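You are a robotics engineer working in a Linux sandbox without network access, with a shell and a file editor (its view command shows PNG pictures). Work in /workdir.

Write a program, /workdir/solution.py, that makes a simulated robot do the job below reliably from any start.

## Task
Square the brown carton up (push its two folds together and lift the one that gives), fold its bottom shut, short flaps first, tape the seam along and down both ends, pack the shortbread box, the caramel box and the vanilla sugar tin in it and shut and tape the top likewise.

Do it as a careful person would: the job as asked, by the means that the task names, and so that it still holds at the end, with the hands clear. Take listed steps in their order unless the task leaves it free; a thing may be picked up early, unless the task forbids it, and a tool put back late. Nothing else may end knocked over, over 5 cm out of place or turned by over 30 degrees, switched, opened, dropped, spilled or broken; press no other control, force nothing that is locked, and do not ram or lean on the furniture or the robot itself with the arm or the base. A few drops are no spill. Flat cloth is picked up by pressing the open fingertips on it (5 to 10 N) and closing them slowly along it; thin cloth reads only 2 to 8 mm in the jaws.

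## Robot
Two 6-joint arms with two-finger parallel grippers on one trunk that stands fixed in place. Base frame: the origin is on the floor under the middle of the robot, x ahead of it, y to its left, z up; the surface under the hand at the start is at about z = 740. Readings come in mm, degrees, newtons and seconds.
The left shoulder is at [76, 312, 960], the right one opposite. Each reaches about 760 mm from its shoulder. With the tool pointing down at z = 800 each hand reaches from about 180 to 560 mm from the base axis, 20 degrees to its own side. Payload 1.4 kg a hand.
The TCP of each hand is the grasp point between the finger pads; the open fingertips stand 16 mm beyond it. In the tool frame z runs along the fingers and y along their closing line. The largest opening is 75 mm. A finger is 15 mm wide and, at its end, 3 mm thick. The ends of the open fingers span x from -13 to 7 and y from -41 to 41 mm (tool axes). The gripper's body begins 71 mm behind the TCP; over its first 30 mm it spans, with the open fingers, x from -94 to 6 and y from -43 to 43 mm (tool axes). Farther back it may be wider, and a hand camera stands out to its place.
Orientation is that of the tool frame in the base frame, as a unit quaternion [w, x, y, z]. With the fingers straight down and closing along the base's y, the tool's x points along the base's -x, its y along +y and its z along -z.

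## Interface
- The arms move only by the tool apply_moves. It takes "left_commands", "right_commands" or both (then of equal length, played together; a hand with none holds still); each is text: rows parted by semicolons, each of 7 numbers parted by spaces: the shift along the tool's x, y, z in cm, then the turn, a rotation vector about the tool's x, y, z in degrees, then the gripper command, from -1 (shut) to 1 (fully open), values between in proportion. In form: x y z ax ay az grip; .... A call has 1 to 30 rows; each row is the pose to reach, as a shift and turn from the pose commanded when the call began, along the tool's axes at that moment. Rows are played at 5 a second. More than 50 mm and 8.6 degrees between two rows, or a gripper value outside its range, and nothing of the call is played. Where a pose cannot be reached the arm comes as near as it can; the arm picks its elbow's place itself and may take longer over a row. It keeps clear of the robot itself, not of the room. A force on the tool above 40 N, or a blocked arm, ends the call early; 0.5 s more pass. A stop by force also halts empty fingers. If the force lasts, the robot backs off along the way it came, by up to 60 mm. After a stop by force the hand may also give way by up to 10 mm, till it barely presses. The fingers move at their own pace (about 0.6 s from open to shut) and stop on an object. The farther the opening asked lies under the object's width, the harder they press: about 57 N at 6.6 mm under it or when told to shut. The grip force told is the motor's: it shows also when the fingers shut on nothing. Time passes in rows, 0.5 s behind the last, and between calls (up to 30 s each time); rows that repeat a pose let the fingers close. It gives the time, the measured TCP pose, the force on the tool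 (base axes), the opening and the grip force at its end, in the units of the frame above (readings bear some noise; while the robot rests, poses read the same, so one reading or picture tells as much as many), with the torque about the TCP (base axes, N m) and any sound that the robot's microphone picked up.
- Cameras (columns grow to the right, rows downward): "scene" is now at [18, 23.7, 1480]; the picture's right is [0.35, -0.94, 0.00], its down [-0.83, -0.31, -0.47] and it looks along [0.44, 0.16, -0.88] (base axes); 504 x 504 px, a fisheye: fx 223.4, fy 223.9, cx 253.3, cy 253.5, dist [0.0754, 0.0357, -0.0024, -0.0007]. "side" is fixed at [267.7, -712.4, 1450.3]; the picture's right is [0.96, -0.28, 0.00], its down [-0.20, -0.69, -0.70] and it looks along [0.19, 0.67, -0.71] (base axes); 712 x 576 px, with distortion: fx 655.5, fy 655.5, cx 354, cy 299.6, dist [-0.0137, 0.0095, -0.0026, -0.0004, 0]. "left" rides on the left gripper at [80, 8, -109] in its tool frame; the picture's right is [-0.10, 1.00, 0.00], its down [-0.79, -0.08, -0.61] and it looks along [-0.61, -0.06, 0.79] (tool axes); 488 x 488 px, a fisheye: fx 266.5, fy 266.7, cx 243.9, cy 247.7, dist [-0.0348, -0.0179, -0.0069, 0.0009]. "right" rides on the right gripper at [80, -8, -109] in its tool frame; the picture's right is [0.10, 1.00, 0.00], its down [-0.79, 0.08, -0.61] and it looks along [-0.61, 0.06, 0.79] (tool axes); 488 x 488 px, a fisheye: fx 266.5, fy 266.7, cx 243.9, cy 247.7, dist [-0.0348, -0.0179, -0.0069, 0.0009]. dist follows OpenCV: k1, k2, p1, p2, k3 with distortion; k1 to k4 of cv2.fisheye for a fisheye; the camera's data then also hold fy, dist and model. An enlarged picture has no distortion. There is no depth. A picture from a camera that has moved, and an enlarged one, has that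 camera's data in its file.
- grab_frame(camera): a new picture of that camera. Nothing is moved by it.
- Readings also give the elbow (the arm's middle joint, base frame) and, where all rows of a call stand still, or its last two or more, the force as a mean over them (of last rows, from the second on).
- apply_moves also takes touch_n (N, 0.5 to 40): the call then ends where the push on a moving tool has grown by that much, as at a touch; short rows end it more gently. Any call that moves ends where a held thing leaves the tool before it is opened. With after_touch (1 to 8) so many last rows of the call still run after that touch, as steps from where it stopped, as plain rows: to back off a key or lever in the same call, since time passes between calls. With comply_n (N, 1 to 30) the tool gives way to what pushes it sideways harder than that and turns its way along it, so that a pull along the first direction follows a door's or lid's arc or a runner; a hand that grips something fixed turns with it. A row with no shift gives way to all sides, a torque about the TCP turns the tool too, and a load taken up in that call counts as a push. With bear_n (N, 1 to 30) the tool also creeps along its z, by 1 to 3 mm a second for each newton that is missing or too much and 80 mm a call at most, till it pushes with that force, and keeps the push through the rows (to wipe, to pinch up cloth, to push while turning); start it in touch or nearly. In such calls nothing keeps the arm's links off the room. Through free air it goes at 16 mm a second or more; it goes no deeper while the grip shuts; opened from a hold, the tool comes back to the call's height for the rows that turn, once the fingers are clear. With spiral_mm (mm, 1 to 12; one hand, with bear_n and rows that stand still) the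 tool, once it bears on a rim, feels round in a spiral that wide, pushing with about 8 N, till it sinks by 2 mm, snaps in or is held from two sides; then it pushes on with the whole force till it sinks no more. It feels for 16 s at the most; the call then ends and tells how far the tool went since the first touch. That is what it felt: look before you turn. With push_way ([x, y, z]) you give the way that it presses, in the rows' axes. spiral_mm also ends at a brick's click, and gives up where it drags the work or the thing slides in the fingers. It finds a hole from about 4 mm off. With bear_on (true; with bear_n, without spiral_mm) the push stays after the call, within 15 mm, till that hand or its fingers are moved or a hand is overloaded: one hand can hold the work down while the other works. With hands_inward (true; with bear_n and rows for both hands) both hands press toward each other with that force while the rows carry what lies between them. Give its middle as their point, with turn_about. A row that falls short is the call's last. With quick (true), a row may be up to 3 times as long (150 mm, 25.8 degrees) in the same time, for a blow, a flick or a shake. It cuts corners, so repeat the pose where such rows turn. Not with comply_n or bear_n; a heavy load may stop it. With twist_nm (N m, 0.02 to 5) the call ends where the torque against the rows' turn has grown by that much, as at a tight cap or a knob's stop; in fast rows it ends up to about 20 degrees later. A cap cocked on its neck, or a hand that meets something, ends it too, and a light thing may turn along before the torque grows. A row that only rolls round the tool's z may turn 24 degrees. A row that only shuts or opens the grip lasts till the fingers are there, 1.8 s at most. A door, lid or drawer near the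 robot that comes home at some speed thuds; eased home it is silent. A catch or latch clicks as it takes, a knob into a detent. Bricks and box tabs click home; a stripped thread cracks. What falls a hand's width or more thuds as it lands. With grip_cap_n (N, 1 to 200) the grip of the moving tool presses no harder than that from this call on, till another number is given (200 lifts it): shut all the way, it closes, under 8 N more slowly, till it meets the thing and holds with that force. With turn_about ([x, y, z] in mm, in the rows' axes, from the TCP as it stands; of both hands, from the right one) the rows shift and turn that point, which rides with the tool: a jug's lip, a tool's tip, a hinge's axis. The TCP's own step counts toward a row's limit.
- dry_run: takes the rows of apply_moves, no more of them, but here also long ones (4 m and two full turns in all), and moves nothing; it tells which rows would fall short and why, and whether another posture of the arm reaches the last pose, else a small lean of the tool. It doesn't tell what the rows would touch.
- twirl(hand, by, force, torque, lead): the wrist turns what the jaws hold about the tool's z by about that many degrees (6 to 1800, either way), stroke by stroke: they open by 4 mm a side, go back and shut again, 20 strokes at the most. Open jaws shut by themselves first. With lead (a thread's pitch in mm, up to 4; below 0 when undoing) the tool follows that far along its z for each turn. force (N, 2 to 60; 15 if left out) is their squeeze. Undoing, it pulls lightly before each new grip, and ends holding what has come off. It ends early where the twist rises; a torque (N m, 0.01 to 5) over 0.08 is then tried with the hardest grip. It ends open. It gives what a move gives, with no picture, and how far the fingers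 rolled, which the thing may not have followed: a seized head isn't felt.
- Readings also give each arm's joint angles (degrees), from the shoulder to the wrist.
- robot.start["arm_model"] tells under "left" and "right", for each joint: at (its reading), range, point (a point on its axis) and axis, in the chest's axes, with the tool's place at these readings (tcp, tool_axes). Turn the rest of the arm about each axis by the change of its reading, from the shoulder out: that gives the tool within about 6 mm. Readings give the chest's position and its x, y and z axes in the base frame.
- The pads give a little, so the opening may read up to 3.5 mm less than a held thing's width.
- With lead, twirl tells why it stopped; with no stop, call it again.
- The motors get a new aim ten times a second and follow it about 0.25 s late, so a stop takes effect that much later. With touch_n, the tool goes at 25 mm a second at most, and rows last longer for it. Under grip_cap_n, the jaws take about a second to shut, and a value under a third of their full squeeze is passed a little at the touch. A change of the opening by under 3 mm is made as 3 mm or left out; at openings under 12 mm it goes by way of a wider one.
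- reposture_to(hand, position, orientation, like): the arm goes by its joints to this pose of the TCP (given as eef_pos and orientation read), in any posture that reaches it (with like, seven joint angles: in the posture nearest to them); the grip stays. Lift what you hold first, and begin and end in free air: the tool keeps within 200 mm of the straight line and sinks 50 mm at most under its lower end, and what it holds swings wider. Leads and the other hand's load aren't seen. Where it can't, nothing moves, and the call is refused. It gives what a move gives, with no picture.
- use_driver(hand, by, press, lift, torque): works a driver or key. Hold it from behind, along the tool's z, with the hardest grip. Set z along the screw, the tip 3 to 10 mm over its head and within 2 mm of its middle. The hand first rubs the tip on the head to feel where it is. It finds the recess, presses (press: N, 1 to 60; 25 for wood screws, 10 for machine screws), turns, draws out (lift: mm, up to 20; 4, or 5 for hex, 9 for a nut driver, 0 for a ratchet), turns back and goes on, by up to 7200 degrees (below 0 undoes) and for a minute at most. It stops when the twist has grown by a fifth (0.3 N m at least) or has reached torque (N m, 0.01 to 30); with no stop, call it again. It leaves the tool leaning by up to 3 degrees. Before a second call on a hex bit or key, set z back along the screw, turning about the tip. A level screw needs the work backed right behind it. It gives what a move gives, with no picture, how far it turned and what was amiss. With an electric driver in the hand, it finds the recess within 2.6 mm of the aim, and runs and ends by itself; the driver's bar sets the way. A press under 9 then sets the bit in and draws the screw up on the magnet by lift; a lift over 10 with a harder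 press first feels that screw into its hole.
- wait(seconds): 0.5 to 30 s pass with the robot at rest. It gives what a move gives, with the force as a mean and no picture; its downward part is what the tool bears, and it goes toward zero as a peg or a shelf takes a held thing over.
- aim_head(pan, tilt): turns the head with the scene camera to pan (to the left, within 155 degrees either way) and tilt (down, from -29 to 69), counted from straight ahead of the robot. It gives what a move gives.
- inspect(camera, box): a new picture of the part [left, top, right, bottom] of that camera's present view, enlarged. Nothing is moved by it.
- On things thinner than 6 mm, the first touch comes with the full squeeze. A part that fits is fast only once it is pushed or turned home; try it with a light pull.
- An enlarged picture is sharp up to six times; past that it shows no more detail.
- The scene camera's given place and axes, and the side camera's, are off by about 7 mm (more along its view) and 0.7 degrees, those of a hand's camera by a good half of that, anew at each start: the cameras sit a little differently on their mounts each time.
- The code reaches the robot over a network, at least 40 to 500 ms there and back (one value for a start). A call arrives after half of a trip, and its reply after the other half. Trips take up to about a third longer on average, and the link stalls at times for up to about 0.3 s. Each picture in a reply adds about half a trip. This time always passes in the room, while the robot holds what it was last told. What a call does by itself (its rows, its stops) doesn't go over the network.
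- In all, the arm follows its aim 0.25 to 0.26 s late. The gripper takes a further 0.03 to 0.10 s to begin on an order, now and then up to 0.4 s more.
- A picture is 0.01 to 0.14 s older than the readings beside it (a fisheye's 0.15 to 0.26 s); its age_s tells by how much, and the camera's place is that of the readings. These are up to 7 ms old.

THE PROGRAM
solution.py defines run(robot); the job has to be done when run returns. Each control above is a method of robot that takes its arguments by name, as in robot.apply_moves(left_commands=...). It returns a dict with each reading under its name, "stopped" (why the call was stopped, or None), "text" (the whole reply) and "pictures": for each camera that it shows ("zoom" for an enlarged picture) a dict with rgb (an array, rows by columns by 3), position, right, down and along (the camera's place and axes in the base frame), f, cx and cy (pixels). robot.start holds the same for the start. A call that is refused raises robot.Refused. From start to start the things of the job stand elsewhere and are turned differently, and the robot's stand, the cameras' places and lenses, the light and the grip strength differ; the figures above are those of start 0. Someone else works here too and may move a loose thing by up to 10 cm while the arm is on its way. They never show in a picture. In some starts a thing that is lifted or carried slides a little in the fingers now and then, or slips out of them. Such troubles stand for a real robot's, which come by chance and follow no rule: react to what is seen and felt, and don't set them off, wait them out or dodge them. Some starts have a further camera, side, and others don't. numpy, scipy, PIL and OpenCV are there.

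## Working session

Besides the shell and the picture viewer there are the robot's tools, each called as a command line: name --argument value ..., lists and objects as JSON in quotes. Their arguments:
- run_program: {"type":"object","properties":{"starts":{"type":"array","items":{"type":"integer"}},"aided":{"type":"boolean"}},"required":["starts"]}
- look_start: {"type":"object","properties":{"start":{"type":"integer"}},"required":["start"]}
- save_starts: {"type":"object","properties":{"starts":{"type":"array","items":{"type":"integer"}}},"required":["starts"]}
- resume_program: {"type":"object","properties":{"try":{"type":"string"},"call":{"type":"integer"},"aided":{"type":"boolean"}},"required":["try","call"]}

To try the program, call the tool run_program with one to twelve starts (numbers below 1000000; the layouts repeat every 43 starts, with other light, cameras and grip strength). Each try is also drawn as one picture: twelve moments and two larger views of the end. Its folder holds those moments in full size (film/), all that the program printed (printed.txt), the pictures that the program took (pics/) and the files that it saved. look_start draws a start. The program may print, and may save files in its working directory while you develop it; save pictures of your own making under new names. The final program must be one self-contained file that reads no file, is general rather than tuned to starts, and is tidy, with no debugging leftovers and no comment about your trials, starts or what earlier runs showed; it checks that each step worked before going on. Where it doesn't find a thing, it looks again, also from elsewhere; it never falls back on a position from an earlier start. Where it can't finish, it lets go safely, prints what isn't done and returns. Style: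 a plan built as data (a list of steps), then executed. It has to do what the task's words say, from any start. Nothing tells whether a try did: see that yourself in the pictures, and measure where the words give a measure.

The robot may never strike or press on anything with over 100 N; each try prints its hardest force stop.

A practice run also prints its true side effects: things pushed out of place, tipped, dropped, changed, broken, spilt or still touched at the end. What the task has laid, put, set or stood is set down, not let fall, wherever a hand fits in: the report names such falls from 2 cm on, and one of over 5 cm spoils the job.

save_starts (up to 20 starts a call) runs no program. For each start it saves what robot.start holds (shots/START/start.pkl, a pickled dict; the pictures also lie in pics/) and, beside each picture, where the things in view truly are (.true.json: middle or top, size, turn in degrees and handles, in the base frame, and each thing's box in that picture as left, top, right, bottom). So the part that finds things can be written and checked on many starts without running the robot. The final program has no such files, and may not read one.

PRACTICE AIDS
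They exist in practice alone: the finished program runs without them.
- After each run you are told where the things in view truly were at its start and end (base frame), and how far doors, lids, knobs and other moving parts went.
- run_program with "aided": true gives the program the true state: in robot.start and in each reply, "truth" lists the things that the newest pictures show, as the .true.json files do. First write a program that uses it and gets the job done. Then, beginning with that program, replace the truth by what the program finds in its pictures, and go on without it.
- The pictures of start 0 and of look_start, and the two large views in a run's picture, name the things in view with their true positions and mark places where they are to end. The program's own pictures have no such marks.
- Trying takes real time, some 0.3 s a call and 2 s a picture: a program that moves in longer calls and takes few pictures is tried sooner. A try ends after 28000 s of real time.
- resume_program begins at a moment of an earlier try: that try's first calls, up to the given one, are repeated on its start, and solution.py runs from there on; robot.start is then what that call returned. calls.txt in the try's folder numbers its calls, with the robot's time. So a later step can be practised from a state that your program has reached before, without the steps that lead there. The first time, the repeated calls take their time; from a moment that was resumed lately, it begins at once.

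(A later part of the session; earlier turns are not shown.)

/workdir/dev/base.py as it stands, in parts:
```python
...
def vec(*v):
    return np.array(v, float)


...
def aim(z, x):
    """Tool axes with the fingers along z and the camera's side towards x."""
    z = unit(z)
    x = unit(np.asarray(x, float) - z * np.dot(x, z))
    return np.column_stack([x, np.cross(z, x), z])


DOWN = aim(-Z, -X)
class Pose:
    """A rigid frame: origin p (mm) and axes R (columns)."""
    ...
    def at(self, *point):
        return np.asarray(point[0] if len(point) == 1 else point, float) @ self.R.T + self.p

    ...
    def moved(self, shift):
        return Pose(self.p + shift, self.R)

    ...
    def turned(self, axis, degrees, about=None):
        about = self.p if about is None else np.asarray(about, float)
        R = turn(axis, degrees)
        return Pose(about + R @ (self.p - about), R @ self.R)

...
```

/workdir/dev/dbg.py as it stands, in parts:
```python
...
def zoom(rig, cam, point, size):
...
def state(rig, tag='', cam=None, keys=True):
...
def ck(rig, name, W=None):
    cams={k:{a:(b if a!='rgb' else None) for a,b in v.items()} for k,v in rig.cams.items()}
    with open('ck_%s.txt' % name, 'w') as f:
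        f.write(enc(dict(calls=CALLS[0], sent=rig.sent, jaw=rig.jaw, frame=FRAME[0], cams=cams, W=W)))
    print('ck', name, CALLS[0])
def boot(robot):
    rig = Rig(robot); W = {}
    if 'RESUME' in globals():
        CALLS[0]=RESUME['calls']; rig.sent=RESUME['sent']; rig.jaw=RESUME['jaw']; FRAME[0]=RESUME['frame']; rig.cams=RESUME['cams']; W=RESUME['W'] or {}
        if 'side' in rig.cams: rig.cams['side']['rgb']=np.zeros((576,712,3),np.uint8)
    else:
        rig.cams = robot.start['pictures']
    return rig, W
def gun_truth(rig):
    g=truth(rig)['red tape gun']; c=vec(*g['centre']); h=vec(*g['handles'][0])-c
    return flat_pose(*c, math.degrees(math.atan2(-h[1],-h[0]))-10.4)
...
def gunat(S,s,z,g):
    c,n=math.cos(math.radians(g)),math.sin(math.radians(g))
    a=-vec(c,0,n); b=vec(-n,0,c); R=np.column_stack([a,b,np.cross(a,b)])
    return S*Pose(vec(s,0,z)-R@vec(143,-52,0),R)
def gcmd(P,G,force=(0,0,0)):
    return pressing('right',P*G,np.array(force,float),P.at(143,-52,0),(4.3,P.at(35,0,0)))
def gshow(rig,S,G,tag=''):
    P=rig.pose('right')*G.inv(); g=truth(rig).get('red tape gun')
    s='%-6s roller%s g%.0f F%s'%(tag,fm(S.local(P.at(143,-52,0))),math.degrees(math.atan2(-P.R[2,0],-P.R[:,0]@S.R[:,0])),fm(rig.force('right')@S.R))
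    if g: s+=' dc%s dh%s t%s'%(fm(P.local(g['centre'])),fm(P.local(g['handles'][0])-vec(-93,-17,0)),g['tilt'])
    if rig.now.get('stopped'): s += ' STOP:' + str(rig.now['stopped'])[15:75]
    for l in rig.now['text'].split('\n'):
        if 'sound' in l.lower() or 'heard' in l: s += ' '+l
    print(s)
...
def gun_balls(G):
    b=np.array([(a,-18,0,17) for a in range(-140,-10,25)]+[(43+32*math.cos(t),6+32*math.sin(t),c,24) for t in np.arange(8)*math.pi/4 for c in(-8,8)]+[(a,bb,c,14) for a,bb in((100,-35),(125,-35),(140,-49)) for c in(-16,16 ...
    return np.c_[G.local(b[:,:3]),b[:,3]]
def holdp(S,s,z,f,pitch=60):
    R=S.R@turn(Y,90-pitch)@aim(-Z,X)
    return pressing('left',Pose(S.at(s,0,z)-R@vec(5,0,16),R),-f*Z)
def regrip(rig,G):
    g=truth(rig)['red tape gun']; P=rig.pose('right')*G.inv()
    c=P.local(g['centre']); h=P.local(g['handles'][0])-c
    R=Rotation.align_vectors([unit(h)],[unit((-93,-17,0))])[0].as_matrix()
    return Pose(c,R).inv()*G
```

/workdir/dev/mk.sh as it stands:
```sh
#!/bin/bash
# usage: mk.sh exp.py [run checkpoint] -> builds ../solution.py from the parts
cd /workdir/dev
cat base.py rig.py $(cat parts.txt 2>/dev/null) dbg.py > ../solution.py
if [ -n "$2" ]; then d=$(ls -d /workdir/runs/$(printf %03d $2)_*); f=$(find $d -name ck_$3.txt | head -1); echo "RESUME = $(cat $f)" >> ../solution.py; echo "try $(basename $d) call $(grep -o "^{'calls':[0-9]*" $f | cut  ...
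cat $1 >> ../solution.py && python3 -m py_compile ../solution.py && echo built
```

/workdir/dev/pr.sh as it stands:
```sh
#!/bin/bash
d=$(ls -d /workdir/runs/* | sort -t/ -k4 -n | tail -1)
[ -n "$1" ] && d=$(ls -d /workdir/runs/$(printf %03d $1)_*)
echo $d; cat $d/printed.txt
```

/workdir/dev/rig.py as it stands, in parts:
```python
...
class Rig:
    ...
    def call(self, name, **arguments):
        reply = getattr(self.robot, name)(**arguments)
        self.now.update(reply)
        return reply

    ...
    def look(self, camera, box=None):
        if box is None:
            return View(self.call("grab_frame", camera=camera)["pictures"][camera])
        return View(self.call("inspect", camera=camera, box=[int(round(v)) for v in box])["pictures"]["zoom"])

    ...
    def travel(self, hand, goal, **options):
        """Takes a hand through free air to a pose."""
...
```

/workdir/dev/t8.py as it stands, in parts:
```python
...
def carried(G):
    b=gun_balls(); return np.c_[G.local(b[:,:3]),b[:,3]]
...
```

```bash
cd /workdir; cat dev/e.py; for n in 21 25 31 34 36 39 40; do echo "#### $n"; f=$(ls -d runs/$(printf %03d $n)_*)/solution.py; awk '/^def run\(robot\)/{p=1} p' $f; done; ls runs/042_start14 runs/042_start14/pics; dev/pr.sh 42
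```

```text
def run(robot):
    rig,W=boot(robot); S,G=W['S'],W['G']; rig.carried['right']=gun_balls(G); e=S.R[:,0]
    rig.look('scene')
    def go(s,z,g,fz=0,fx=0,**k):
        rig.go('right',gcmd(gunat(S,s,z,g),G,-fz*Z+fx*e),**k); gshow(rig,S,G,'%d,%d'%(s,z))
    go(-140,-50,85,step=8)
    G=regrip(rig,G); W['G']=G
    go(-140,-50,110,step=8)
    for g,f in ((110,5),(130,5)):
        go(-140,-55,g,step=8)
        go(-123,-55,g,0,f,step=4,hold=2)
        go(-123,-10,g,0,f,step=5)
        go(-170,0,g,step=8)
        zoom(rig,'side',S.at(-110,0,-20),200)
    print(list(truth(rig)))
    go(-140,30,80); go(-95,30,65); go(-95,15,65,14,step=5,hold=2); go(-50,15,65,16,2,step=5)
    zoom(rig,'side',S.at(-80,0,-20),200)
    rig.go('left',[holdp(S,60,20,0),holdp(S,90,90,0)],step=10); rig.travel('left',Pose((350,380,950),DOWN)); rig.look('scene'); state(rig)
    ck(rig,'solo',W)
    for s,g in ((-15,45),(20,30),(55,15)):
        go(s,15,g,16,2,step=5)
    zoom(rig,'side',S.at(-30,0,0),300); state(rig)
    print(rig.now['text'][:300])
#### 21
def run(robot):
    rig,W=boot(robot)
    T = truth(rig)
    C = carton_truth(T); FRAME[0]=C
    def tip(y, z, lean, x=0):
        R = C.R @ turn(X, lean) @ DOWN
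        return Pose(C.at(x, y, z) - 16 * R[:, 2], R)
    rig.call('aim_head', pan=-10, tilt=58); rig.look('scene')
    rig.grip(0,'left','right',rows=1)
    L,Rr=-35,0
    rig.swing_to(left=tip(128,130,L), right=tip(-276,130,Rr))
    rig.move(left=tip(128,25,L), right=tip(-276,25,Rr))
    zs={}
    for h,y,l in (('left',128,L),('right',-276,Rr)):
        rig.go(h,tip(y,-15,l),step=4,touch_n=4)
        zs[h]=C.local(rig.pose(h).at(0,0,16))[2]
    zl,zr=zs['left']-1,zs['right']-1; print(zl,zr)
    e=C.R[:,1]
    for f,a,l in ((0,0,0),(5,0,0),(15,4,0),(26,8,0),(20,15,0),(8,28,0),(4,45,0),(3,60,-3),(3,75,-6),(2,85,-9),(2,95,-10)):
        r=152
        y=-113-r*math.cos(math.radians(a))+3*(a==0); z=zr+(r-22*a/90)*math.sin(math.radians(a))
        rig.move(left=pressing('left',tip(107+a/15,zl,L),-f*e), right=pressing('right',tip(y,z,l),f*e),step=8,swing=2.5,hold=0)
        if a in(8,15,45,95): show(rig,'%d/%d'%(f,a),['right'],st=True)
    rig.go('right',[tip(-170,zr+135,0),tip(-200,zr+135,0),tip(-240,zr+160,10)],step=10); state(rig,'free')
    W.update(zl=zl,zr=zr); ck(rig,'sq',W)
    rig.grip(50,'right',rows=1)
    def cr(a,sh=0,dy=0,dz=0,f=0,v=0):
        y=-111-150*math.cos(math.radians(a))-sh; z=zr+150*math.sin(math.radians(a))+5
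        return pressing('right',tip(y+23+dy,z-10+dz,25),f*e-v*Z)
    rig.go('right',[cr(39,0,-40,50),cr(39,0,-25,0),cr(39)],step=10); show(rig,'in',['right'],st=True)
    for a,sh,f,v in ((55,25,2,1),(70,60,2,2),(85,100,1.5,3),(95,125,1,4)):
        rig.move(right=cr(a,sh,f=f,v=v),left=pressing('left',tip(113-sh,zl+2,L),-(f+v*0.6)*e),step=8); show(rig,'%d'%a,st=True)
    rig.go('left',[tip(30,40,L),tip(200,200,L)]); state(rig,'left off')
    for a,f,v in ((110,1,5),(125,0.5,4),(140,0,3),(150,0,3)):
        rig.go('right',cr(a,125,f=f,v=v),step=8); show(rig,'%d'%a,['right'],st=True)
    rig.go('right',[cr(a,125,dz=5) for a in (140,125,110,100)]+[cr(95,125,dz=25),cr(90,125,dy=-10,dz=70)],step=8); state(rig,'free')
    ck(rig,'square',W)
    zoom(rig,'scene',C.at(0,-100,50),480)
#### 25
def run(robot):
    rig,W=boot(robot); C=FRAME[0]; zl,zr=W['zl'],W['zr']; e=C.R[:,1]; L=-35
    def tip(y, z, lean, x=0):
        R = C.R @ turn(X, lean) @ DOWN
        return Pose(C.at(x, y, z) - 16 * R[:, 2], R)
    rig.look('scene')
    def cr(a,sh=0,out=0,f=0,n=0):
        l=np.interp(a,[50,95],[0,-42]); s,c=math.sin(math.radians(a)),math.cos(math.radians(a))
        Q=C.at(0,-112-sh-150*c,zr+4+150*s)
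        R=C.R@turn(X,l)@DOWN
        P=Pose(Q-R@vec(0,7+out,-14),R)
        force=C.R@(f*vec(0,s,c)+n*vec(0,c,-s))
        return pressing('right',P,force,Q)
    rig.move(right=[cr(33,0,25).moved(60*Z),cr(33,0,25),cr(33,0,5)],left=[tip(116,zl+4,L)],step=12); show(rig,'in',st=True)
    for a,sh,f,n in ((50,10,1.5,0),(70,50,2.5,0),(88,100,3,1),(98,100,3,5)):
        rig.move(right=cr(a,sh,f=f,n=n),left=pressing('left',tip(111-sh,zl+4,L),-(f/math.sin(math.radians(a))+0.5)*e),step=8); show(rig,'%d'%a,st=True)
    if truth(rig)['left wall']['now']<80: return
    rig.go('left',[tip(60,40,L),tip(200,220,L)]); state(rig,'left off')
    for a,f,n in ((110,3,5),(125,3,4),(140,3,2),(150,3,0)):
        rig.go('right',cr(a,100,f=f,n=n),step=8); show(rig,'%d'%a,['right'],st=True)
    rig.go('right',[cr(a,100,f=f) for a,f in ((135,2),(120,1),(105,0),(90,0))]+[cr(85,100,out=40)],step=8); state(rig,'free')
    ck(rig,'square',W)
#### 31
def run(robot):
    rig,W=boot(robot)
    rig.look('scene'); K=ktruth(rig); FRAME[0]=Pose()
    c,s=math.cos(math.radians(35)),math.sin(math.radians(35))
    H=Pose((0,76,-103),aim((-s,0,c),(c,0,s)))
    rig.grip(50,'left',rows=1)
    rig.go('right',[rig.sent['right'].moved(60*Z)])
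    rig.boxes['carton']=(K,vec(112,79,127)); rig.travel('right',Pose((300,-320,1000),DOWN))
    A=(K*H).turned(K.R[:,0],15)
    rig.travel('left',A.moved(-60*K.R[:,2]))
    rig.go('left',A,step=12)
    def at(phi,clear,yaw=-6,end=(350,-20)):
        s,c=math.sin(math.radians(phi)),math.cos(math.radians(phi))
        p=K.p[:2]+(vec(*end)-K.p[:2])*max(0,phi-20)/70+K.R[:2,2]*25*(90-phi)/70
        return Pose((*p,740+125.5*s+77*c+clear),turn(Z,yaw*max(0,phi-20)/70)@turn(K.R[:,0],phi)@K.R)
    rig.grip(0,'left',rows=4)
    rig.go('left',[at(*a)*H for a in ((20,0),(45,5),(70,10),(90,10),(90,-3))],step=12,swing=5); P=at(90,0)
    rig.grip(30,'left'); rig.go('left',(P*H).along(0,0,-60),step=15); rig.look('scene'); kerr(rig,P,'stood')
    S=struth(rig); rig.boxes['carton']=(ktruth(rig),vec(112,79,127)); print(S)
    rig.grip(0,'left','right',rows=1)
    ck(rig,'stood',dict(S=S))
    def sf(h,a,l,r=58,f=0):
        n=S.R[:,0]*SIGN[h]; R=turn(np.cross(Z,n),l)@aim(-Z,n)
        P=poke(S,(SIGN[h],0),108,a,r,R)
        return pressing(h,P,-f*(n*math.cos(math.radians(a))+Z*math.sin(math.radians(a))))
    for h in HANDS: rig.travel(h,sf(h,-25,55))
    for a,l,f in ((0,55,0),(20,55,2),(45,50,3),(70,45,3),(90,45,3),(110,35,3),(130,22,3)):
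        rig.move(left=sf('left',a,l,f=f),right=sf('right',a,l,f=f),step=8); show(rig,str(a),st=True)
    zoom(rig,'scene',S.p,400)
    for way in ((110,35),(90,45)),((60,45),(30,50),(-10,55)):
        rig.move(**{h:[sf(h,*w) for w in way] for h in HANDS},step=10); show(rig,'back',st=True)
    rig.call('wait',seconds=10); rig.look('scene'); state(rig,'10s')
    ck(rig,'shorts',dict(S=S))
#### 34
def run(robot):
    rig,W=boot(robot); S=W['S']; rig.boxes['carton']=(S.moved(-50*Z),vec(112,79,127))
    rig.look('scene')
    for h in ('left','right'):
        rig.travel(h,back(S,h,0,5,25,up=22))
        for a,l,f in ((3,5,1),(20,10,5),(45,18,6),(68,20,6),(90,20,6.5)):
            rig.go(h,back(S,h,a,l,25,f),step=6); show(rig,str(a),[h],st=True)
        rig.go(h,[back(S,h,60,20,25),back(S,h,30,10,25,up=15),back(S,h,0,5,25,up=22)],step=12); state(rig,'back')
        rig.travel(h,Pose((300,SIGN[h]*260,1000),DOWN)); rig.look('scene')
    ck(rig,'half',dict(S=S))
    S=struth(rig); print(S)
    def RS(h,l=35):
        n=S.R[:,0]*SIGN[h]; return turn(Y,-10)@turn(np.cross(Z,n),l)@aim(-Z,n)
    def sf(h,a,f=0,r=55,out=0,l=35): return arc(h,S,(SIGN[h],0),110,a,r,RS(h,l),f,out=out)
    for h in HANDS: rig.travel(h,sf(h,10,r=90))
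    rig.move(**{h:[sf(h,35,r=50)] for h in HANDS},step=12)
    for a,f,l in ((65,2.5,35),(90,5,35),(110,5.5,30),(125,5.5,25),(135,6,25),(140,7,25)):
        rig.move(**{h:sf(h,a,f,50,l=l) for h in HANDS},step=7); show(rig,str(a),st=True)
    rig.move(**{h:[sf(h,110,0,50,l=30),sf(h,80,0,50),sf(h,0,0,70,out=25)] for h in HANDS},step=12); state(rig,'back')
    ck(rig,'shorts',dict(S=S))
    zoom(rig,'scene',S.p,400)
#### 36
def run(robot):
    rig,W=boot(robot); rig.look('scene'); S=struth(rig); rig.boxes['carton']=(S.moved(-50*Z),vec(112,79,127))
    rig.travel('right',Pose((300,-300,1000),DOWN))
    h='left'
    rig.travel(h,nearflap(S,h,0,5,up=22))
    for a,l,f in ((3,5,1),(20,10,7),(45,18,8),(68,20,8),(90,20,10),(95,20,14)):
        rig.go(h,nearflap(S,h,a,l,f),step=6); show(rig,str(a),[h],st=True)
    rig.go(h,[nearflap(S,h,60,20),nearflap(S,h,30,10,up=15),nearflap(S,h,0,5,up=22)],step=12); state(rig,'back')
    rig.travel('left',Pose((300,260,1000),DOWN)); rig.look('scene'); S=struth(rig)
    h='right'
    rig.travel(h,farflap(S,h,0,48,up=22))
    for a,l,f in ((3,48,1),(20,48,7),(45,45,8),(68,45,8),(90,45,10),(95,45,14)):
        rig.go(h,farflap(S,h,a,l,f),step=6); show(rig,str(a),[h],st=True)
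    rig.go(h,[farflap(S,h,60,45),farflap(S,h,30,45,up=15),farflap(S,h,10,45,up=22)],step=12); state(rig,'back')
    rig.travel('right',Pose((300,-300,1000),DOWN)); rig.look('scene'); S=struth(rig); print(S)
    ck(rig,'longs',dict(S=S))
    zoom(rig,'scene',S.p,350); zoom(rig,'side',S.p,350)
#### 39
def run(robot):
    rig,W=boot(robot); S=W['S']; rig.boxes['carton']=(S.moved(-50*Z),vec(112,79,110))
    def nip(S,h,out,f=0):
        n=S.R[:,0]*SIGN[h]; R=turn(Y,-15)@turn(np.cross(Z,n),60)@aim(-Z,n)
        return arc(h,S,(SIGN[h],0),112,0,-100,R,f,out=out)
    S2=flat_pose(440,-110,916.5,112)
    print([round(margin(h,nip(s,h,0))) for s in (S,S2) for h in HANDS])
    for h in HANDS: rig.travel(h,nip(S,h,30))
    rig.move(**{h:nip(S,h,-3,4) for h in HANDS},step=8)
    rig.move(**{h:[nip(S.blend(S2,t),h,-3,4) for t in (.25,.5,.75,1)] for h in HANDS},step=10)
    rig.move(**{h:nip(S2,h,30) for h in HANDS},step=8)
    rig.boxes['carton']=(S2.moved(-50*Z),vec(112,79,110))
    rig.travel('left',Pose((300,260,1000),DOWN))
    rig.travel('right',Pose((250,-520,950),DOWN))
    rig.look('scene'); S=struth(rig); print(S,S.yaw); state(rig)
    P=flat_pose(395,-393,778,1); G=ggrip(15,-55,False)
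    rig.grip(55,'right',rows=1)
    rig.travel('right',(P*G).moved(80*Z))
    rig.go('right',P*G,step=15); rig.grip(0,'right',rows=5)
    P2=P.turned(Z,55,P.at(43,6,0)).moved(vec(-10,-15,0))
    rig.go('right',[(P.blend(P2,t)*G).moved(30*Z) for t in (0,.5,1)]+[P2*G],step=12)
    rig.grip(55,'right'); rig.go('right',(P2*G).moved(80*Z)); rig.look('scene')
    P=gun_truth(rig); G=ggrip(15,-48); print(P,P.yaw,margin('right',P*G))
    rig.boxes['gun']=(P,vec(155,62,29))
    rig.travel('right',(P*G).moved(70*Z)); del rig.boxes['gun']
    rig.go('right',P*G,step=15); rig.grip(0,'right',rows=5); print(gun_err(rig,G))
    rig.carried['right']=gun_balls(G)
    rig.go('right',gcmd(P.moved(80*Z),G),step=15); print(gun_err(rig,G))
    rig.travel('right',gcmd(gunat(S,-160,-45,85),G)); rig.look('scene'); gshow(rig,S,G,'pre'); state(rig)
    ck(rig,'gun',dict(S=S,G=G,P=P))
    zoom(rig,'side',S.at(-100,0,0),400)
#### 40
def run(robot):
    rig,W=boot(robot); S,G=W['S'],W['G']; rig.boxes['carton']=(S.moved(-50*Z),vec(112,79,110)); rig.carried['right']=gun_balls(G); e=S.R[:,0]
    FRAME[0]=S
    rig.look('scene')
    rig.grip(56,'left',rows=1); print(margin('left',holdp(S,60,75,0)))
    rig.travel('left',holdp(S,60,75,0))
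    for z,f,o in ((45,0,56),(25,8,44),(8,15,30),(4,18,24)):
        rig.jaw['left']=o/37.5-1; rig.go('left',holdp(S,60,z,f),step=6); show(rig,'hold',['left'],st=True)
    ck(rig,'held',W)
    def go(s,z,g,fz=0,fx=0,**k):
        rig.go('right',gcmd(gunat(S,s,z,g),G,-fz*Z+fx*e),**k); gshow(rig,S,G,'%d,%d'%(s,z))
    go(-140,-45,85,step=8)
    go(-124,-45,85,0,4,step=4,hold=2); state(rig)
    zoom(rig,'side',S.at(-100,0,-20),250)
    go(-124,-20,85,0,4,step=5)
    go(-124,0,85,0,4,step=5)
    go(-118,14,80,2,2,step=5)
    go(-100,15,75,6,1,step=5); state(rig)
    go(-60,15,75,8,2,step=6)
    go(-20,15,75,8,2,step=6); state(rig)
    zoom(rig,'side',S.at(-80,0,-20),250)
    ck(rig,'begun',W)
runs/042_start14:
calls.txt
ck_solo.txt
film
film.png
pics
printed.txt
solution.py

runs/042_start14/pics:
172_scene.json
172_scene.png
179_zoom.json
179_zoom.png
185_zoom.json
185_zoom.png
191_zoom.json
191_zoom.png
194_scene.json
194_scene.png
198_zoom.json
198_zoom.png
/workdir/runs/042_start14
-140,-50 roller(-142 -1 -48) g85 F(-1 -1 -3) dc(11 -0 -1) dh(11 -1 -12) t83
-140,-50 roller(-138 4 -53) g110 F(-1 -1 -4) dc(-4 5 -5) dh(-4 7 -4) t90
-140,-55 roller(-141 0 -55) g110 F(1 1 -3) dc(-4 5 -4) dh(-5 6 -3) t91
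-123,-55 roller(-113 7 -55) g113 F(-4 1 -4) dc(-7 9 -5) dh(-8 10 -2) t90 heard: rip
-123,-10 roller(-113 6 -14) g113 F(-5 0 -5) dc(-7 10 -5) dh(-7 11 -2) t90 heard: rip
-170,0 roller(-166 2 -1) g111 F(1 -1 -5) dc(-5 4 -6) dh(-6 6 -3) t91
-140,-55 roller(-139 2 -54) g131 F(-0 0 -2) dc(-10 8 -9) dh(-10 11 -5) t91
-123,-55 roller(-107 10 -49) g134 F(-4 -0 -4) dc(-14 11 -9) dh(-15 13 -4) t90 heard: snap, rip
-123,-10 roller(-107 9 -7) g134 F(-3 -0 -4) dc(-13 11 -9) dh(-14 14 -3) t90 heard: rip
-170,0 roller(-166 2 2) g131 F(-0 -0 -4) dc(-9 7 -11) dh(-10 11 -6) t91
['carton', 'shortbread box', 'inside', 'caramel box', 'vanilla sugar tin', 'left bottom flap', 'red tape gun', 'front bottom flap', 'left wall', 'back bottom flap', 'back wall', 'right bottom flap', 'left top flap', 'right wall', 'front top flap', 'back top flap']
-140,30 roller(-141 -2 30) g80 F(-1 -1 -5) dc(2 -1 0) dh(1 -2 -0) t89
-95,30 roller(-94 -1 34) g66 F(-1 0 -3) dc(0 -2 1) dh(0 -8 1) t89
-95,15 roller(-126 87 -53) g60 F(-4 0 -1) dc(-5 5 0) dh(-4 -2 0) t71 heard: snap
-50,15 roller(-119 102 -51) g53 F(-9 1 -1) dc(-5 8 1) dh(-4 -1 -0) t70
 <> c(102 56 -50) y-74 t90 bb=53 fb=53 lb=90 rb=90 rt=1 lw=87 
ck solo 146
-15,15 roller(20 25 -57) g52 F(-3 3 -4) dc(-4 6 -1) dh(-2 -4 2) t82
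20,15  roller(95 -8 -63) g48 F(-1 1 -4) dc(-4 3 -1) dh(-1 -7 2) t88
55,15  roller(119 -15 -68) g38 F(-4 1 -0) dc(-5 1 -2) dh(-3 -10 2) t93
 <> c(298 23 -50) y-57 t90 bb=53 fb=73 lb=89 rb=90 rt=1 lw=87 
2.97 times; it has an f, cx and cy of its own
```

View /workdir/start0/pics/000_side.png

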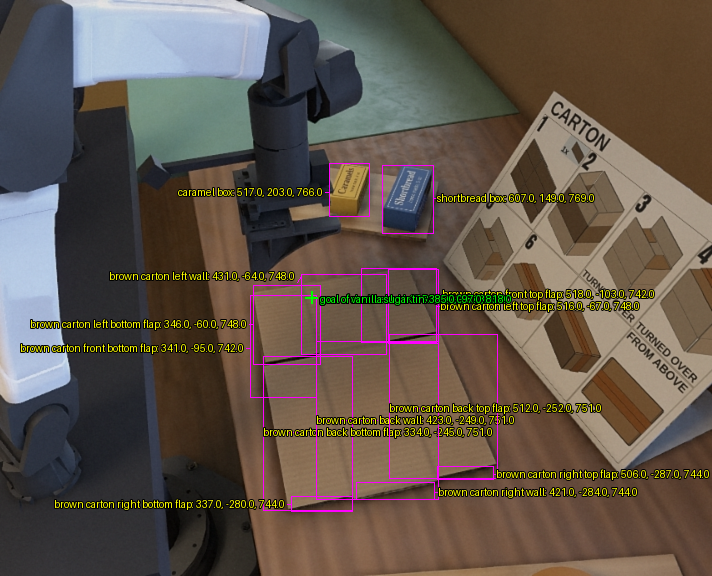

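```bash
cd /workdir/dev; Z=1 ./sheet.py 42 0:4 2 640; cat t8.py; cat t3.py; cat lay.py
```

```text
/workdir/runs/042_start14 4 (1280, 1036)
from base import *
from t3 import grip,gun
import itertools
def gun_balls():
    b=[(a,-18,0,17) for a in range(-140,-10,25)]+[(43+32*math.cos(t),6+32*math.sin(t),c,24) for t in np.arange(8)*math.pi/4 for c in(-8,8)]+[(a,bb,c,14) for a,bb in((100,-35),(125,-35),(140,-49)) for c in(-16,16)]
    return np.array(b,float)
def carried(G):
    b=gun_balls(); return np.c_[G.local(b[:,:3]),b[:,3]]
pts=[(-121,-55,82),(-121,11,80),(-60,11,70),(0,11,60),(60,11,45),(121,11,32),(121,-55,32),(125,-60,58)]
def ev(hand,S,G):
    ps=[gun(S,*p)*G for p in pts]; m=[margin(hand,p) for p in ps]
    if min(m)<-20: return min(m),0,m
    q=np.array([joints_for(hand,p) for p in ps])
    c,r=arm_balls(hand,q,np.vstack([hand_balls(22),carried(G)]))
    tr=(np.linalg.norm(c[...,:2],axis=-1)-45-r).min()
    lb=(np.linalg.norm(c[...,:2]-arm_base(other(hand))[:2],axis=-1)-50-r).min()
    return min(m),min(tr,lb),m
def other(h): return 'left' if h=='right' else 'right'
if __name__=='__main__':
  for flip,beta in ((True,0),(True,15),(True,30),(False,-25),(False,0),(False,25)):
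    G=grip(beta,-45 if beta>=0 else -80,flip); print('flip',flip,'beta',beta)
    for x in (360,420,480):
        o='  x%d'%x
        for y in (-200,-120,-40):
            res=[(min(ev('right',flat_pose(x,y,top,h),G)[0] for top in(916,844)),ev('right',flat_pose(x,y,916,h),G)[1],h) for h in range(90,200,15)]
            o+=' | y%d '%y+' '.join('%d:%.0f/%.0f'%(h,m,t) for m,t,h in res if m>5 and t>10)
        print(o)
from base import *
import itertools
np.set_printoptions(precision=0,suppress=True,linewidth=200)
def grip(beta,ag,flip=False):
    c,s=math.cos(math.radians(beta)),math.sin(math.radians(beta))
    return Pose((ag,-18,0),aim((s,0,-c),(c,0,s) if flip else (-c,0,-s)))
def gun(S,s,z,g):
    c,n=math.cos(math.radians(g)),math.sin(math.radians(g))
    a=-vec(c,0,n); b=vec(-n,0,c); R=np.column_stack([a,b,np.cross(a,b)])
    return S*Pose(vec(s,0,z)-R@vec(143,-52,0),R)
pts=[(-121,-55,(78,100,120)),(-121,11,(78,100,120)),(-60,11,(20,45,70,90)),(30,11,(20,45,70,90)),(121,11,(0,20,35)),(121,-60,(0,20,35)),(125,-65,(58,))]
def score(hand,S,G):
    return min(max(margin(hand,gun(S,s,z,g)*G) for g in gs) for s,z,gs in pts)
if __name__=='__main__':
  for hand in HANDS:
   for flip in (False,True):
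    res=[]
    for beta,x,y,h in itertools.product((-30,0,25,50,70),(270,330,400),(-250,-170,-90,0),range(0,360,20)):
        res.append((min(score(hand,flat_pose(x,y,top,h),grip(beta,-45,flip)) for top in (916,844)),beta,x,y,h))
    res.sort(reverse=True); print(hand,flip,[('%.0f'%r[0],)+r[1:] for r in res[:10]])
import json,glob,sys
from base import *
def truths(s):
    T={}
    for f in glob.glob('/workdir/shots/%d/pics/*.true.json'%s):
        d=json.load(open(f))
        for t in (d if isinstance(d,list) else d.get('things',d)): T[t['name']]=t
    return T
def cframe(T):
    if 'brown carton' in T:
        c=T['brown carton']; return flat_pose(*c['centre'][:2],740,wrap(c['yaw']+90,180))
    for n,dy in (('brown carton left wall',35),('brown carton back wall',-150),('brown carton right wall',-185)):
        if n in T:
            c=T[n]; yaw=math.degrees(math.atan2(-c['axis'][1],-c['axis'][0])); F=flat_pose(*c['centre'][:2],740,yaw); return F.along(0,-dy,0)
if __name__=='__main__':
  for s in range(20):
    T=truths(s); C=cframe(T)
    if C is None: print(s,list(T)); continue
    def corners(t):
        F=flat_pose(*t['centre'],t['yaw']); return C.local(F.at([[a*t['size'][0]/2,b*t['size'][1]/2,0] for a in(-1,1) for b in(-1,1)]))
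    o='%d c(%.0f %.0f) y%.0f'%(s,*C.p[:2],C.yaw)
    for n in('sweets board','tape board','red tape gun'):
        if n in T: k=corners(T[n]); o+=' | %s x%.0f..%.0f y%.0f..%.0f'%(n[:5],k[:,0].min(),k[:,0].max(),k[:,1].min(),k[:,1].max())
    k=[corners(T[n])[:,1].min() for n in('shortbread box','caramel box','vanilla sugar tin') if n in T]
    print(o,'goods y>%.0f'%min(k))
```

View /tmp/a.png

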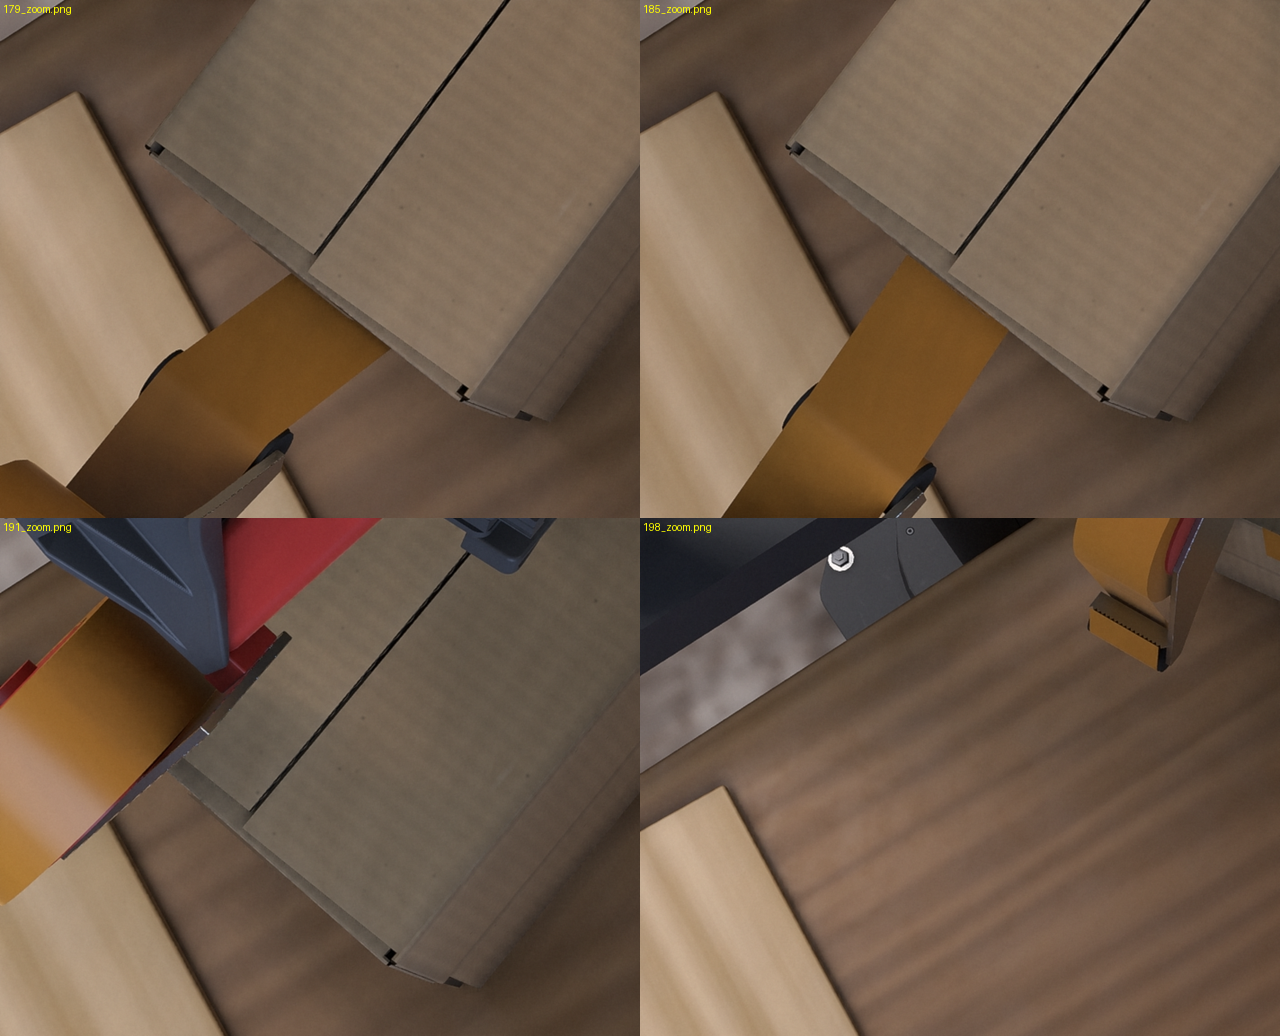

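```bash
cd /workdir/dev; cat > e.py <<'EOF'
def run(robot):
    rig,W=boot(robot); S,G=W['S'],W['G']; rig.carried['right']=gun_balls(G); e=S.R[:,0]
    rig.look('scene')
    def go(s,z,g,fz=0,fx=0,**k):
        rig.go('right',gcmd(gunat(S,s,z,g),G,-fz*Z+fx*e),**k); gshow(rig,S,G,'%d,%d'%(s,z))
    go(-140,-50,110,step=8)
    G=regrip(rig,G); W['G']=G
    go(-140,-55,110,step=8)
    go(-123,-55,110,0,4,step=4,hold=1)
    go(-123,-5,105,0,4,step=5)
    go(-122,12,95,0,2,step=5)
    go(-110,22,75,0,0,step=5)
    go(-98,19,55,1,0,step=5)
    go(-92,16,45,5,1,step=5)
    go(-55,16,42,7,1,step=5)
    go(-15,16,40,7,1,step=5)
    zoom(rig,'side',S.at(-60,0,0),260); state(rig)
    ck(rig,'begun',W)
    rig.go('left',[holdp(S,60,20,0),holdp(S,90,90,0)],step=10); rig.travel('left',Pose((350,380,950),DOWN)); rig.look('scene'); state(rig)
    ck(rig,'solo',W)
    zoom(rig,'side',S.at(-30,0,0),300)
    for s,g in ((20,38),(60,35),(100,32)):
        go(s,16,g,7,1,step=5); state(rig)
    zoom(rig,'side',S.at(0,0,0),330); state(rig)
    ck(rig,'along',W)
EOF
./mk.sh e.py 40 held
```

```text
try 040_start14 call 125
built
```

resume_program --try "040_start14" --call 125 --aided true

```text
start 14: the program ran to its end; ended at 326 s after 20 calls; force stops 0; side effects: parcel gun is still touched; picture: runs/043_start14/film.png
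truly, at the start (base frame, mm): brown carton middle [395.0, -8.0, 742.0], turned -102.0 degrees; shortbread box middle [574.0, 362.0, 769.0], turned 119.0 degrees; brown carton inside top [352.0, 1.0, 818.0], turned -102.0 degrees; caramel box middle [483.0, 309.0, 766.0], turned 123.0 degrees; vanilla sugar tin middle [387.0, 264.0, 768.0], turned 127.0 degrees; brown carton back bottom flap middle [277.0, -137.0, 751.0], turned to 0.0 degrees (shut 90.0, open 0.0); brown carton front bottom flap middle [308.0, 10.0, 742.0], turned to 0.0 degrees (shut 90.0, open 0.0); brown carton left bottom flap middle [320.0, 44.0, 748.0], turned to 0.0 degrees (shut 90.0, open 0.0); brown carton back wall middle [364.0, -155.0, 751.0], turned to 178.0 degrees (shut 90.0, open 0.0); brown carton left wall middle [403.0, 26.0, 748.0], turned to 2.0 degrees (shut 90.0, open 0.0); brown carton back top flap middle [451.0, -173.0, 751.0], turned to 0.0 degrees (shut 90.0, open 0.0); sweets board middle [483.0, 309.0, 744.0], turned 123.0 degrees; brown carton front top flap middle [482.0, -27.0, 742.0], turned to 0.0 degrees (shut 90.0, open 0.0); brown carton left top flap middle [486.0, 8.0, 748.0], turned to 0.0 degrees (shut 90.0, open 0.0); red tape gun middle [395.0, -393.0, 778.0], turned 1.0 degrees; tape board middle [407.0, -396.0, 744.0], turned -94.0 degrees
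truly, at the end (base frame, mm): brown carton middle [487.0, 157.0, 872.0], turned -44.0 degrees; shortbread box middle [573.0, 370.0, 769.0], turned 116.0 degrees; brown carton inside top [527.0, 236.0, 877.0], turned -44.0 degrees; caramel box middle [479.0, 322.0, 766.0], turned 120.0 degrees; vanilla sugar tin middle [381.0, 283.0, 768.0], turned 124.0 degrees; red tape gun middle [322.0, -21.0, 1054.0], turned -67.0 degrees; brown carton front bottom flap middle [473.0, 235.0, 885.0], turned to 51.9 degrees (shut 90.0, open 0.0); sweets board middle [479.0, 323.0, 744.0], turned 120.0 degrees; brown carton back bottom flap middle [552.0, 285.0, 887.0], turned to 53.0 degrees (shut 90.0, open 0.0); brown carton left bottom flap middle [515.0, 247.0, 808.0], turned to 89.3 degrees (shut 90.0, open 0.0); brown carton right bottom flap middle [538.0, 229.0, 953.0], turned to 89.8 degrees (shut 90.0, open 0.0); brown carton front top flap middle [533.0, 84.0, 855.0], turned to -1.4 degrees (shut 90.0, open 0.0); brown carton right wall middle [567.0, 184.0, 981.0], turned to 87.4 degrees (shut 90.0, open 0.0); brown carton left wall middle [536.0, 214.0, 762.0], turned to 87.4 degrees (shut 90.0, open 0.0); brown carton right top flap middle [612.0, 114.0, 965.0], turned to -0.5 degrees (shut 90.0, open 0.0); brown carton back wall middle [616.0, 241.0, 871.0], turned to 92.6 degrees (shut 90.0, open 0.0)
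truly, parts that move: brown carton back bottom flap turns from 90 (shut) to 0 (open) degrees: 0 at the start, 0 to 90.3 on the way, 53 at the end; brown carton front bottom flap turns from 90 (shut) to 0 (open) degrees: 0 at the start, 0 to 89.1 on the way, 51.9 at the end; brown carton left bottom flap turns from 90 (shut) to 0 (open) degrees: 0 at the start, 0 to 90.2 on the way, 89.3 at the end; brown carton back wall turns from 90 (shut) to 0 (open) degrees: 178 at the start, 92.6 to 178 on the way, 92.6 at the end; brown carton left wall turns from 90 (shut) to 0 (open) degrees: 2 at the start, 2 to 87.4 on the way, 87.4 at the end; brown carton back top flap turns from 90 (shut) to 0 (open) degrees: 0 at the start, -0.3 to 1.3 on the way, 1.3 at the end; brown carton front top flap turns from 90 (shut) to 0 (open) degrees: 0 at the start, -1.4 to 1.3 on the way, -1.4 at the end; brown carton left top flap turns from 90 (shut) to 0 (open) degrees: 0 at the start, 0 to 0 on the way, 0 at the end
-140,-50 roller(-136 4 -52) g110 F(1 0 -4) dc(6 3 -5) dh(6 4 -16) t83
-140,-55 roller(-141 2 -56) g110 F(-2 -1 -3) dc(1 1 -1) dh(1 2 0) t90
-123,-55 roller(-118 4 -55) g111 F(-5 -0 -4) dc(-2 5 0) dh(-2 5 2) t90
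-123,-5 roller(-119 3 -9) g107 F(-4 -0 -5) dc(1 4 1) dh(1 4 2) t90 heard: rip, rip
-122,12 roller(-107 1 17) g97 F(1 1 -3) dc(3 1 3) dh(3 1 2) t90
-110,22 roller(-110 -3 24) g75 F(-1 -1 -4) dc(7 -4 5) dh(7 -9 4) t89
-98,19 roller(-103 5 20) g56 F(-3 -1 -2) dc(3 -4 5) dh(5 -13 5) t88
-92,16 roller(-99 4 17) g56 F(-9 -1 -1) dc(1 -2 4) dh(2 -10 4) t93
-55,16 roller(-99 4 17) g56 F(-10 -1 0) dc(1 -2 4) dh(2 -10 4) t93
-15,16 roller(-99 4 17) g56 F(-10 -1 -0) dc(1 -2 4) dh(2 -10 4) t93
 <> c(5 74 -50) y-69 t90 bb=90 fb=89 lb=90 rb=90 bt=1 lw=87 
ck begun 137
 <> c(219 -220 -44) y-44 t93 bb=53 fb=52 lb=89 rb=90 ft=-1 lw=87 
ck solo 140
20,16  roller(-45 2 -2) g48 F(-0 0 -3) dc(1 -5 4) dh(3 -13 4) t86
 <> c(219 -220 -44) y-44 t93 bb=53 fb=52 lb=89 rb=90 ft=-1 lw=87 
60,16  roller(-1 -3 1) g46 F(-0 1 -4) dc(0 -4 3) dh(1 -13 4) t87
 <> c(219 -220 -44) y-44 t93 bb=53 fb=52 lb=89 rb=90 ft=-1 lw=87 
100,16 roller(41 -7 3) g44 F(-2 1 -6) dc(-1 -3 3) dh(1 -13 5) t88
 <> c(219 -220 -44) y-44 t93 bb=53 fb=52 lb=89 rb=90 ft=-1 lw=87 
 <> c(219 -220 -44) y-44 t93 bb=53 fb=52 lb=89 rb=90 ft=-1 lw=87 
ck along 145
```

```bash
cd /workdir/dev; ./sheet.py 43 : 3 500
```

```text
/workdir/runs/043_start14 5 (1500, 1000)
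```

View /tmp/a.png

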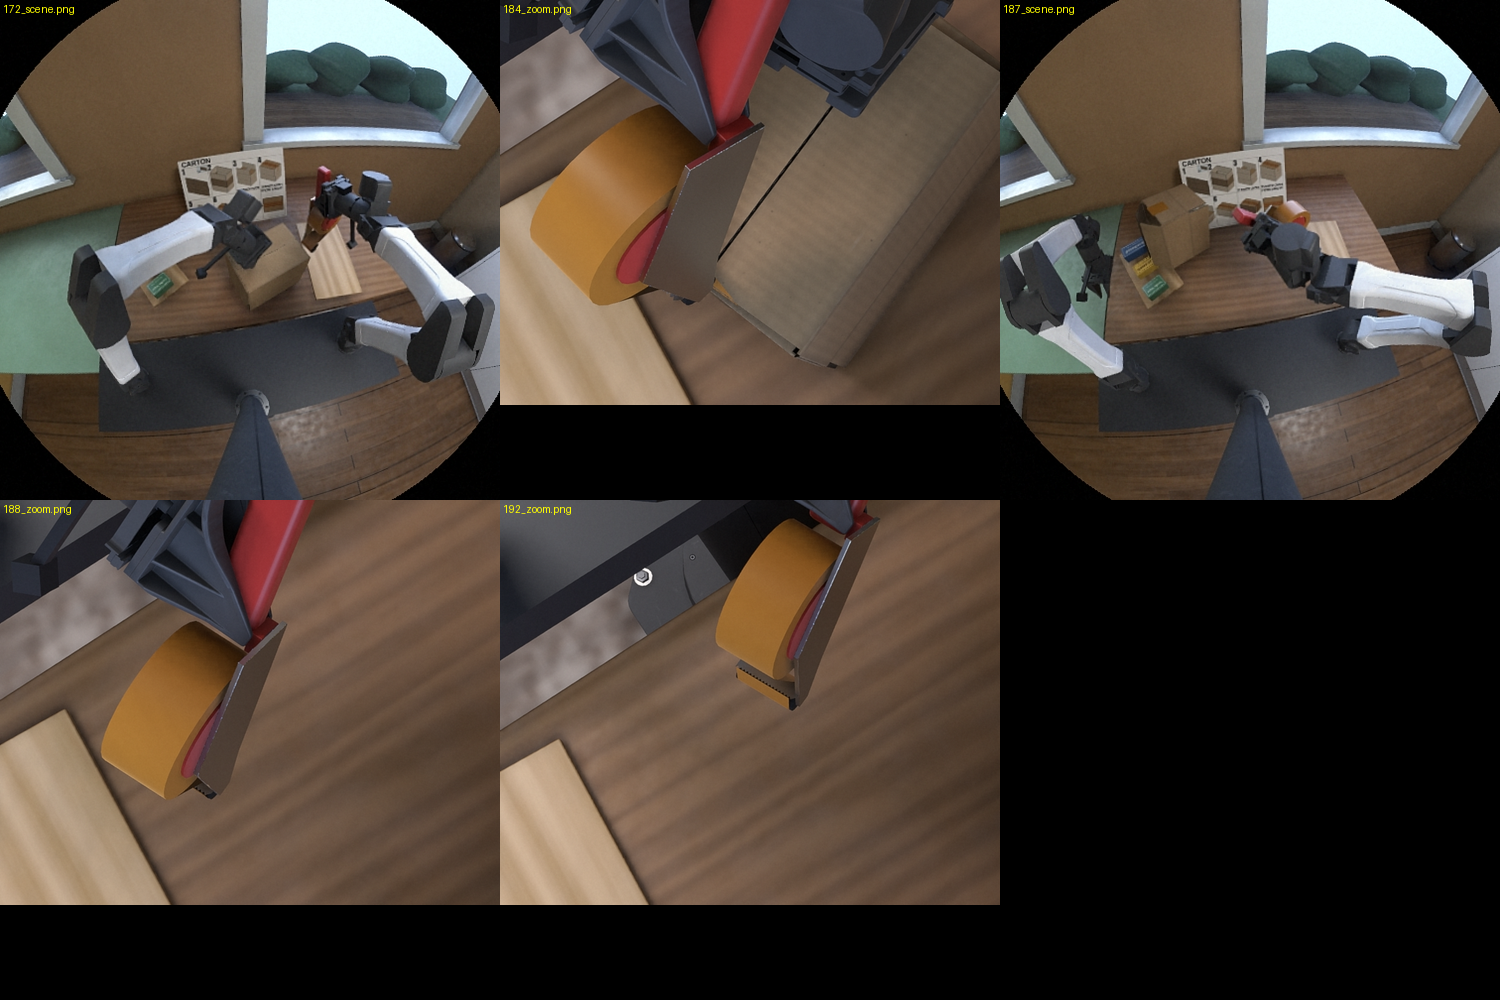

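```bash
cd /workdir/dev; cat > e.py <<'EOF'
def run(robot):
    rig,W=boot(robot)
    P=gun_truth(rig); print(P)
    rig.call('aim_head', pan=-40, tilt=55)
    zoom(rig,'scene',P.at(90,-25,0),190)
    zoom(rig,'side',P.at(90,-25,0),170)
    rig.travel('right',Pose(P.at(130,-40,110)+vec(0,0,0),aim((0.0,0,-1),(-1,0,0))).turned(Y,20).moved(vec(-40,0,0)))
    zoom(rig,'right',P.at(110,-30,0),130)
    zoom(rig,'right',P.at(0,-10,0),330)
EOF
./mk.sh e.py
```

```text
built
```

run_program --starts '[14]' --aided true

```text
start 14: the program crashed; ended at 3 s after 4 calls; force stops 0; side effects: none; picture: runs/044_start14/film.png
truly, at the start (base frame, mm): brown carton middle [395.0, -8.0, 742.0], turned -102.0 degrees; shortbread box middle [574.0, 362.0, 769.0], turned 119.0 degrees; brown carton inside top [352.0, 1.0, 818.0], turned -102.0 degrees; caramel box middle [483.0, 309.0, 766.0], turned 123.0 degrees; vanilla sugar tin middle [387.0, 264.0, 768.0], turned 127.0 degrees; brown carton back bottom flap middle [277.0, -137.0, 751.0], turned to 0.0 degrees (shut 90.0, open 0.0); brown carton front bottom flap middle [308.0, 10.0, 742.0], turned to 0.0 degrees (shut 90.0, open 0.0); brown carton left bottom flap middle [320.0, 44.0, 748.0], turned to 0.0 degrees (shut 90.0, open 0.0); brown carton back wall middle [364.0, -155.0, 751.0], turned to 178.0 degrees (shut 90.0, open 0.0); brown carton left wall middle [403.0, 26.0, 748.0], turned to 2.0 degrees (shut 90.0, open 0.0); brown carton back top flap middle [451.0, -173.0, 751.0], turned to 0.0 degrees (shut 90.0, open 0.0); sweets board middle [483.0, 309.0, 744.0], turned 123.0 degrees; brown carton front top flap middle [482.0, -27.0, 742.0], turned to 0.0 degrees (shut 90.0,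 open 0.0); brown carton left top flap middle [486.0, 8.0, 748.0], turned to 0.0 degrees (shut 90.0, open 0.0); red tape gun middle [395.0, -393.0, 778.0], turned 1.0 degrees; tape board middle [407.0, -396.0, 744.0], turned -94.0 degrees
truly, at the end (base frame, mm): brown carton middle [395.0, -8.0, 742.0], turned -102.0 degrees; shortbread box middle [574.0, 362.0, 769.0], turned 119.0 degrees; brown carton inside top [352.0, 1.0, 818.0], turned -102.0 degrees; caramel box middle [483.0, 309.0, 766.0], turned 123.0 degrees; vanilla sugar tin middle [387.0, 264.0, 768.0], turned 127.0 degrees; brown carton back bottom flap middle [277.0, -137.0, 751.0], turned to 0.0 degrees (shut 90.0, open 0.0); brown carton front bottom flap middle [308.0, 10.0, 742.0], turned to 0.0 degrees (shut 90.0, open 0.0); brown carton left bottom flap middle [320.0, 44.0, 748.0], turned to 0.0 degrees (shut 90.0, open 0.0); brown carton back wall middle [364.0, -155.0, 751.0], turned to 178.0 degrees (shut 90.0, open 0.0); brown carton left wall middle [403.0, 26.0, 748.0], turned to 2.0 degrees (shut 90.0, open 0.0); brown carton back top flap middle [451.0, -173.0, 751.0], turned to 0.0 degrees (shut 90.0, open 0.0); sweets board middle [483.0, 309.0, 744.0], turned 123.0 degrees; brown carton front top flap middle [482.0, -27.0, 742.0], turned to 0.0 degrees (shut 90.0, open 0.0); brown carton left top flap middle [486.0, 8.0, 748.0], turned to 0.0 degrees (shut 90.0, open 0.0); red tape gun middle [395.0, -393.0, 778.0], turned 1.0 degrees; tape board middle [407.0, -396.0, 744.0], turned -94.0 degrees
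truly, parts that move: brown carton back bottom flap turns from 90 (shut) to 0 (open) degrees: 0 at the start, 0 to 0 on the way, 0 at the end; brown carton front bottom flap turns from 90 (shut) to 0 (open) degrees: 0 at the start, 0 to 0 on the way, 0 at the end; brown carton left bottom flap turns from 90 (shut) to 0 (open) degrees: 0 at the start, 0 to 0 on the way, 0 at the end; brown carton back wall turns from 90 (shut) to 0 (open) degrees: 178 at the start, 178 to 178 on the way, 178 at the end; brown carton left wall turns from 90 (shut) to 0 (open) degrees: 2 at the start, 2 to 2 on the way, 2 at the end; brown carton back top flap turns from 90 (shut) to 0 (open) degrees: 0 at the start, 0 to 0 on the way, 0 at the end; brown carton front top flap turns from 90 (shut) to 0 (open) degrees: 0 at the start, 0 to 0 on the way, 0 at the end; brown carton left top flap turns from 90 (shut) to 0 (open) degrees: 0 at the start, 0 to 0 on the way, 0 at the end
[395.0 -393.0 778.0 | x 1.00 0.02 0.00 | z 0.00 0.00 1.00]
Traceback (most recent call last):
  File "solution.py", line 603, in run
    rig.travel('right',Pose(P.at(130,-40,110)+vec(0,0,0),aim((0.0,0,-1),(-1,0,0))).turned(Y,20).moved(vec(-40,0,0)))
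    ~~~~~~~~~~^^^^^^^^^^^^^^^^^^^^^^^^^^^^^^^^^^^^^^^^^^^^^^^^^^^^^^^^^^^^^^^^^^^^^^^^^^^^^^^^^^^^^^^^^^^^^^^^^^^^^^
  File "solution.py", line 403, in travel
    raise Trouble("out of the %s arm's reach" % hand)
<run_path>.Trouble: out of the right arm's reach
```

```bash
cd /workdir/dev; Z=1 ./sheet.py last : 2 700
```

```text
/workdir/runs/044_start14 2 (1400, 700)
```

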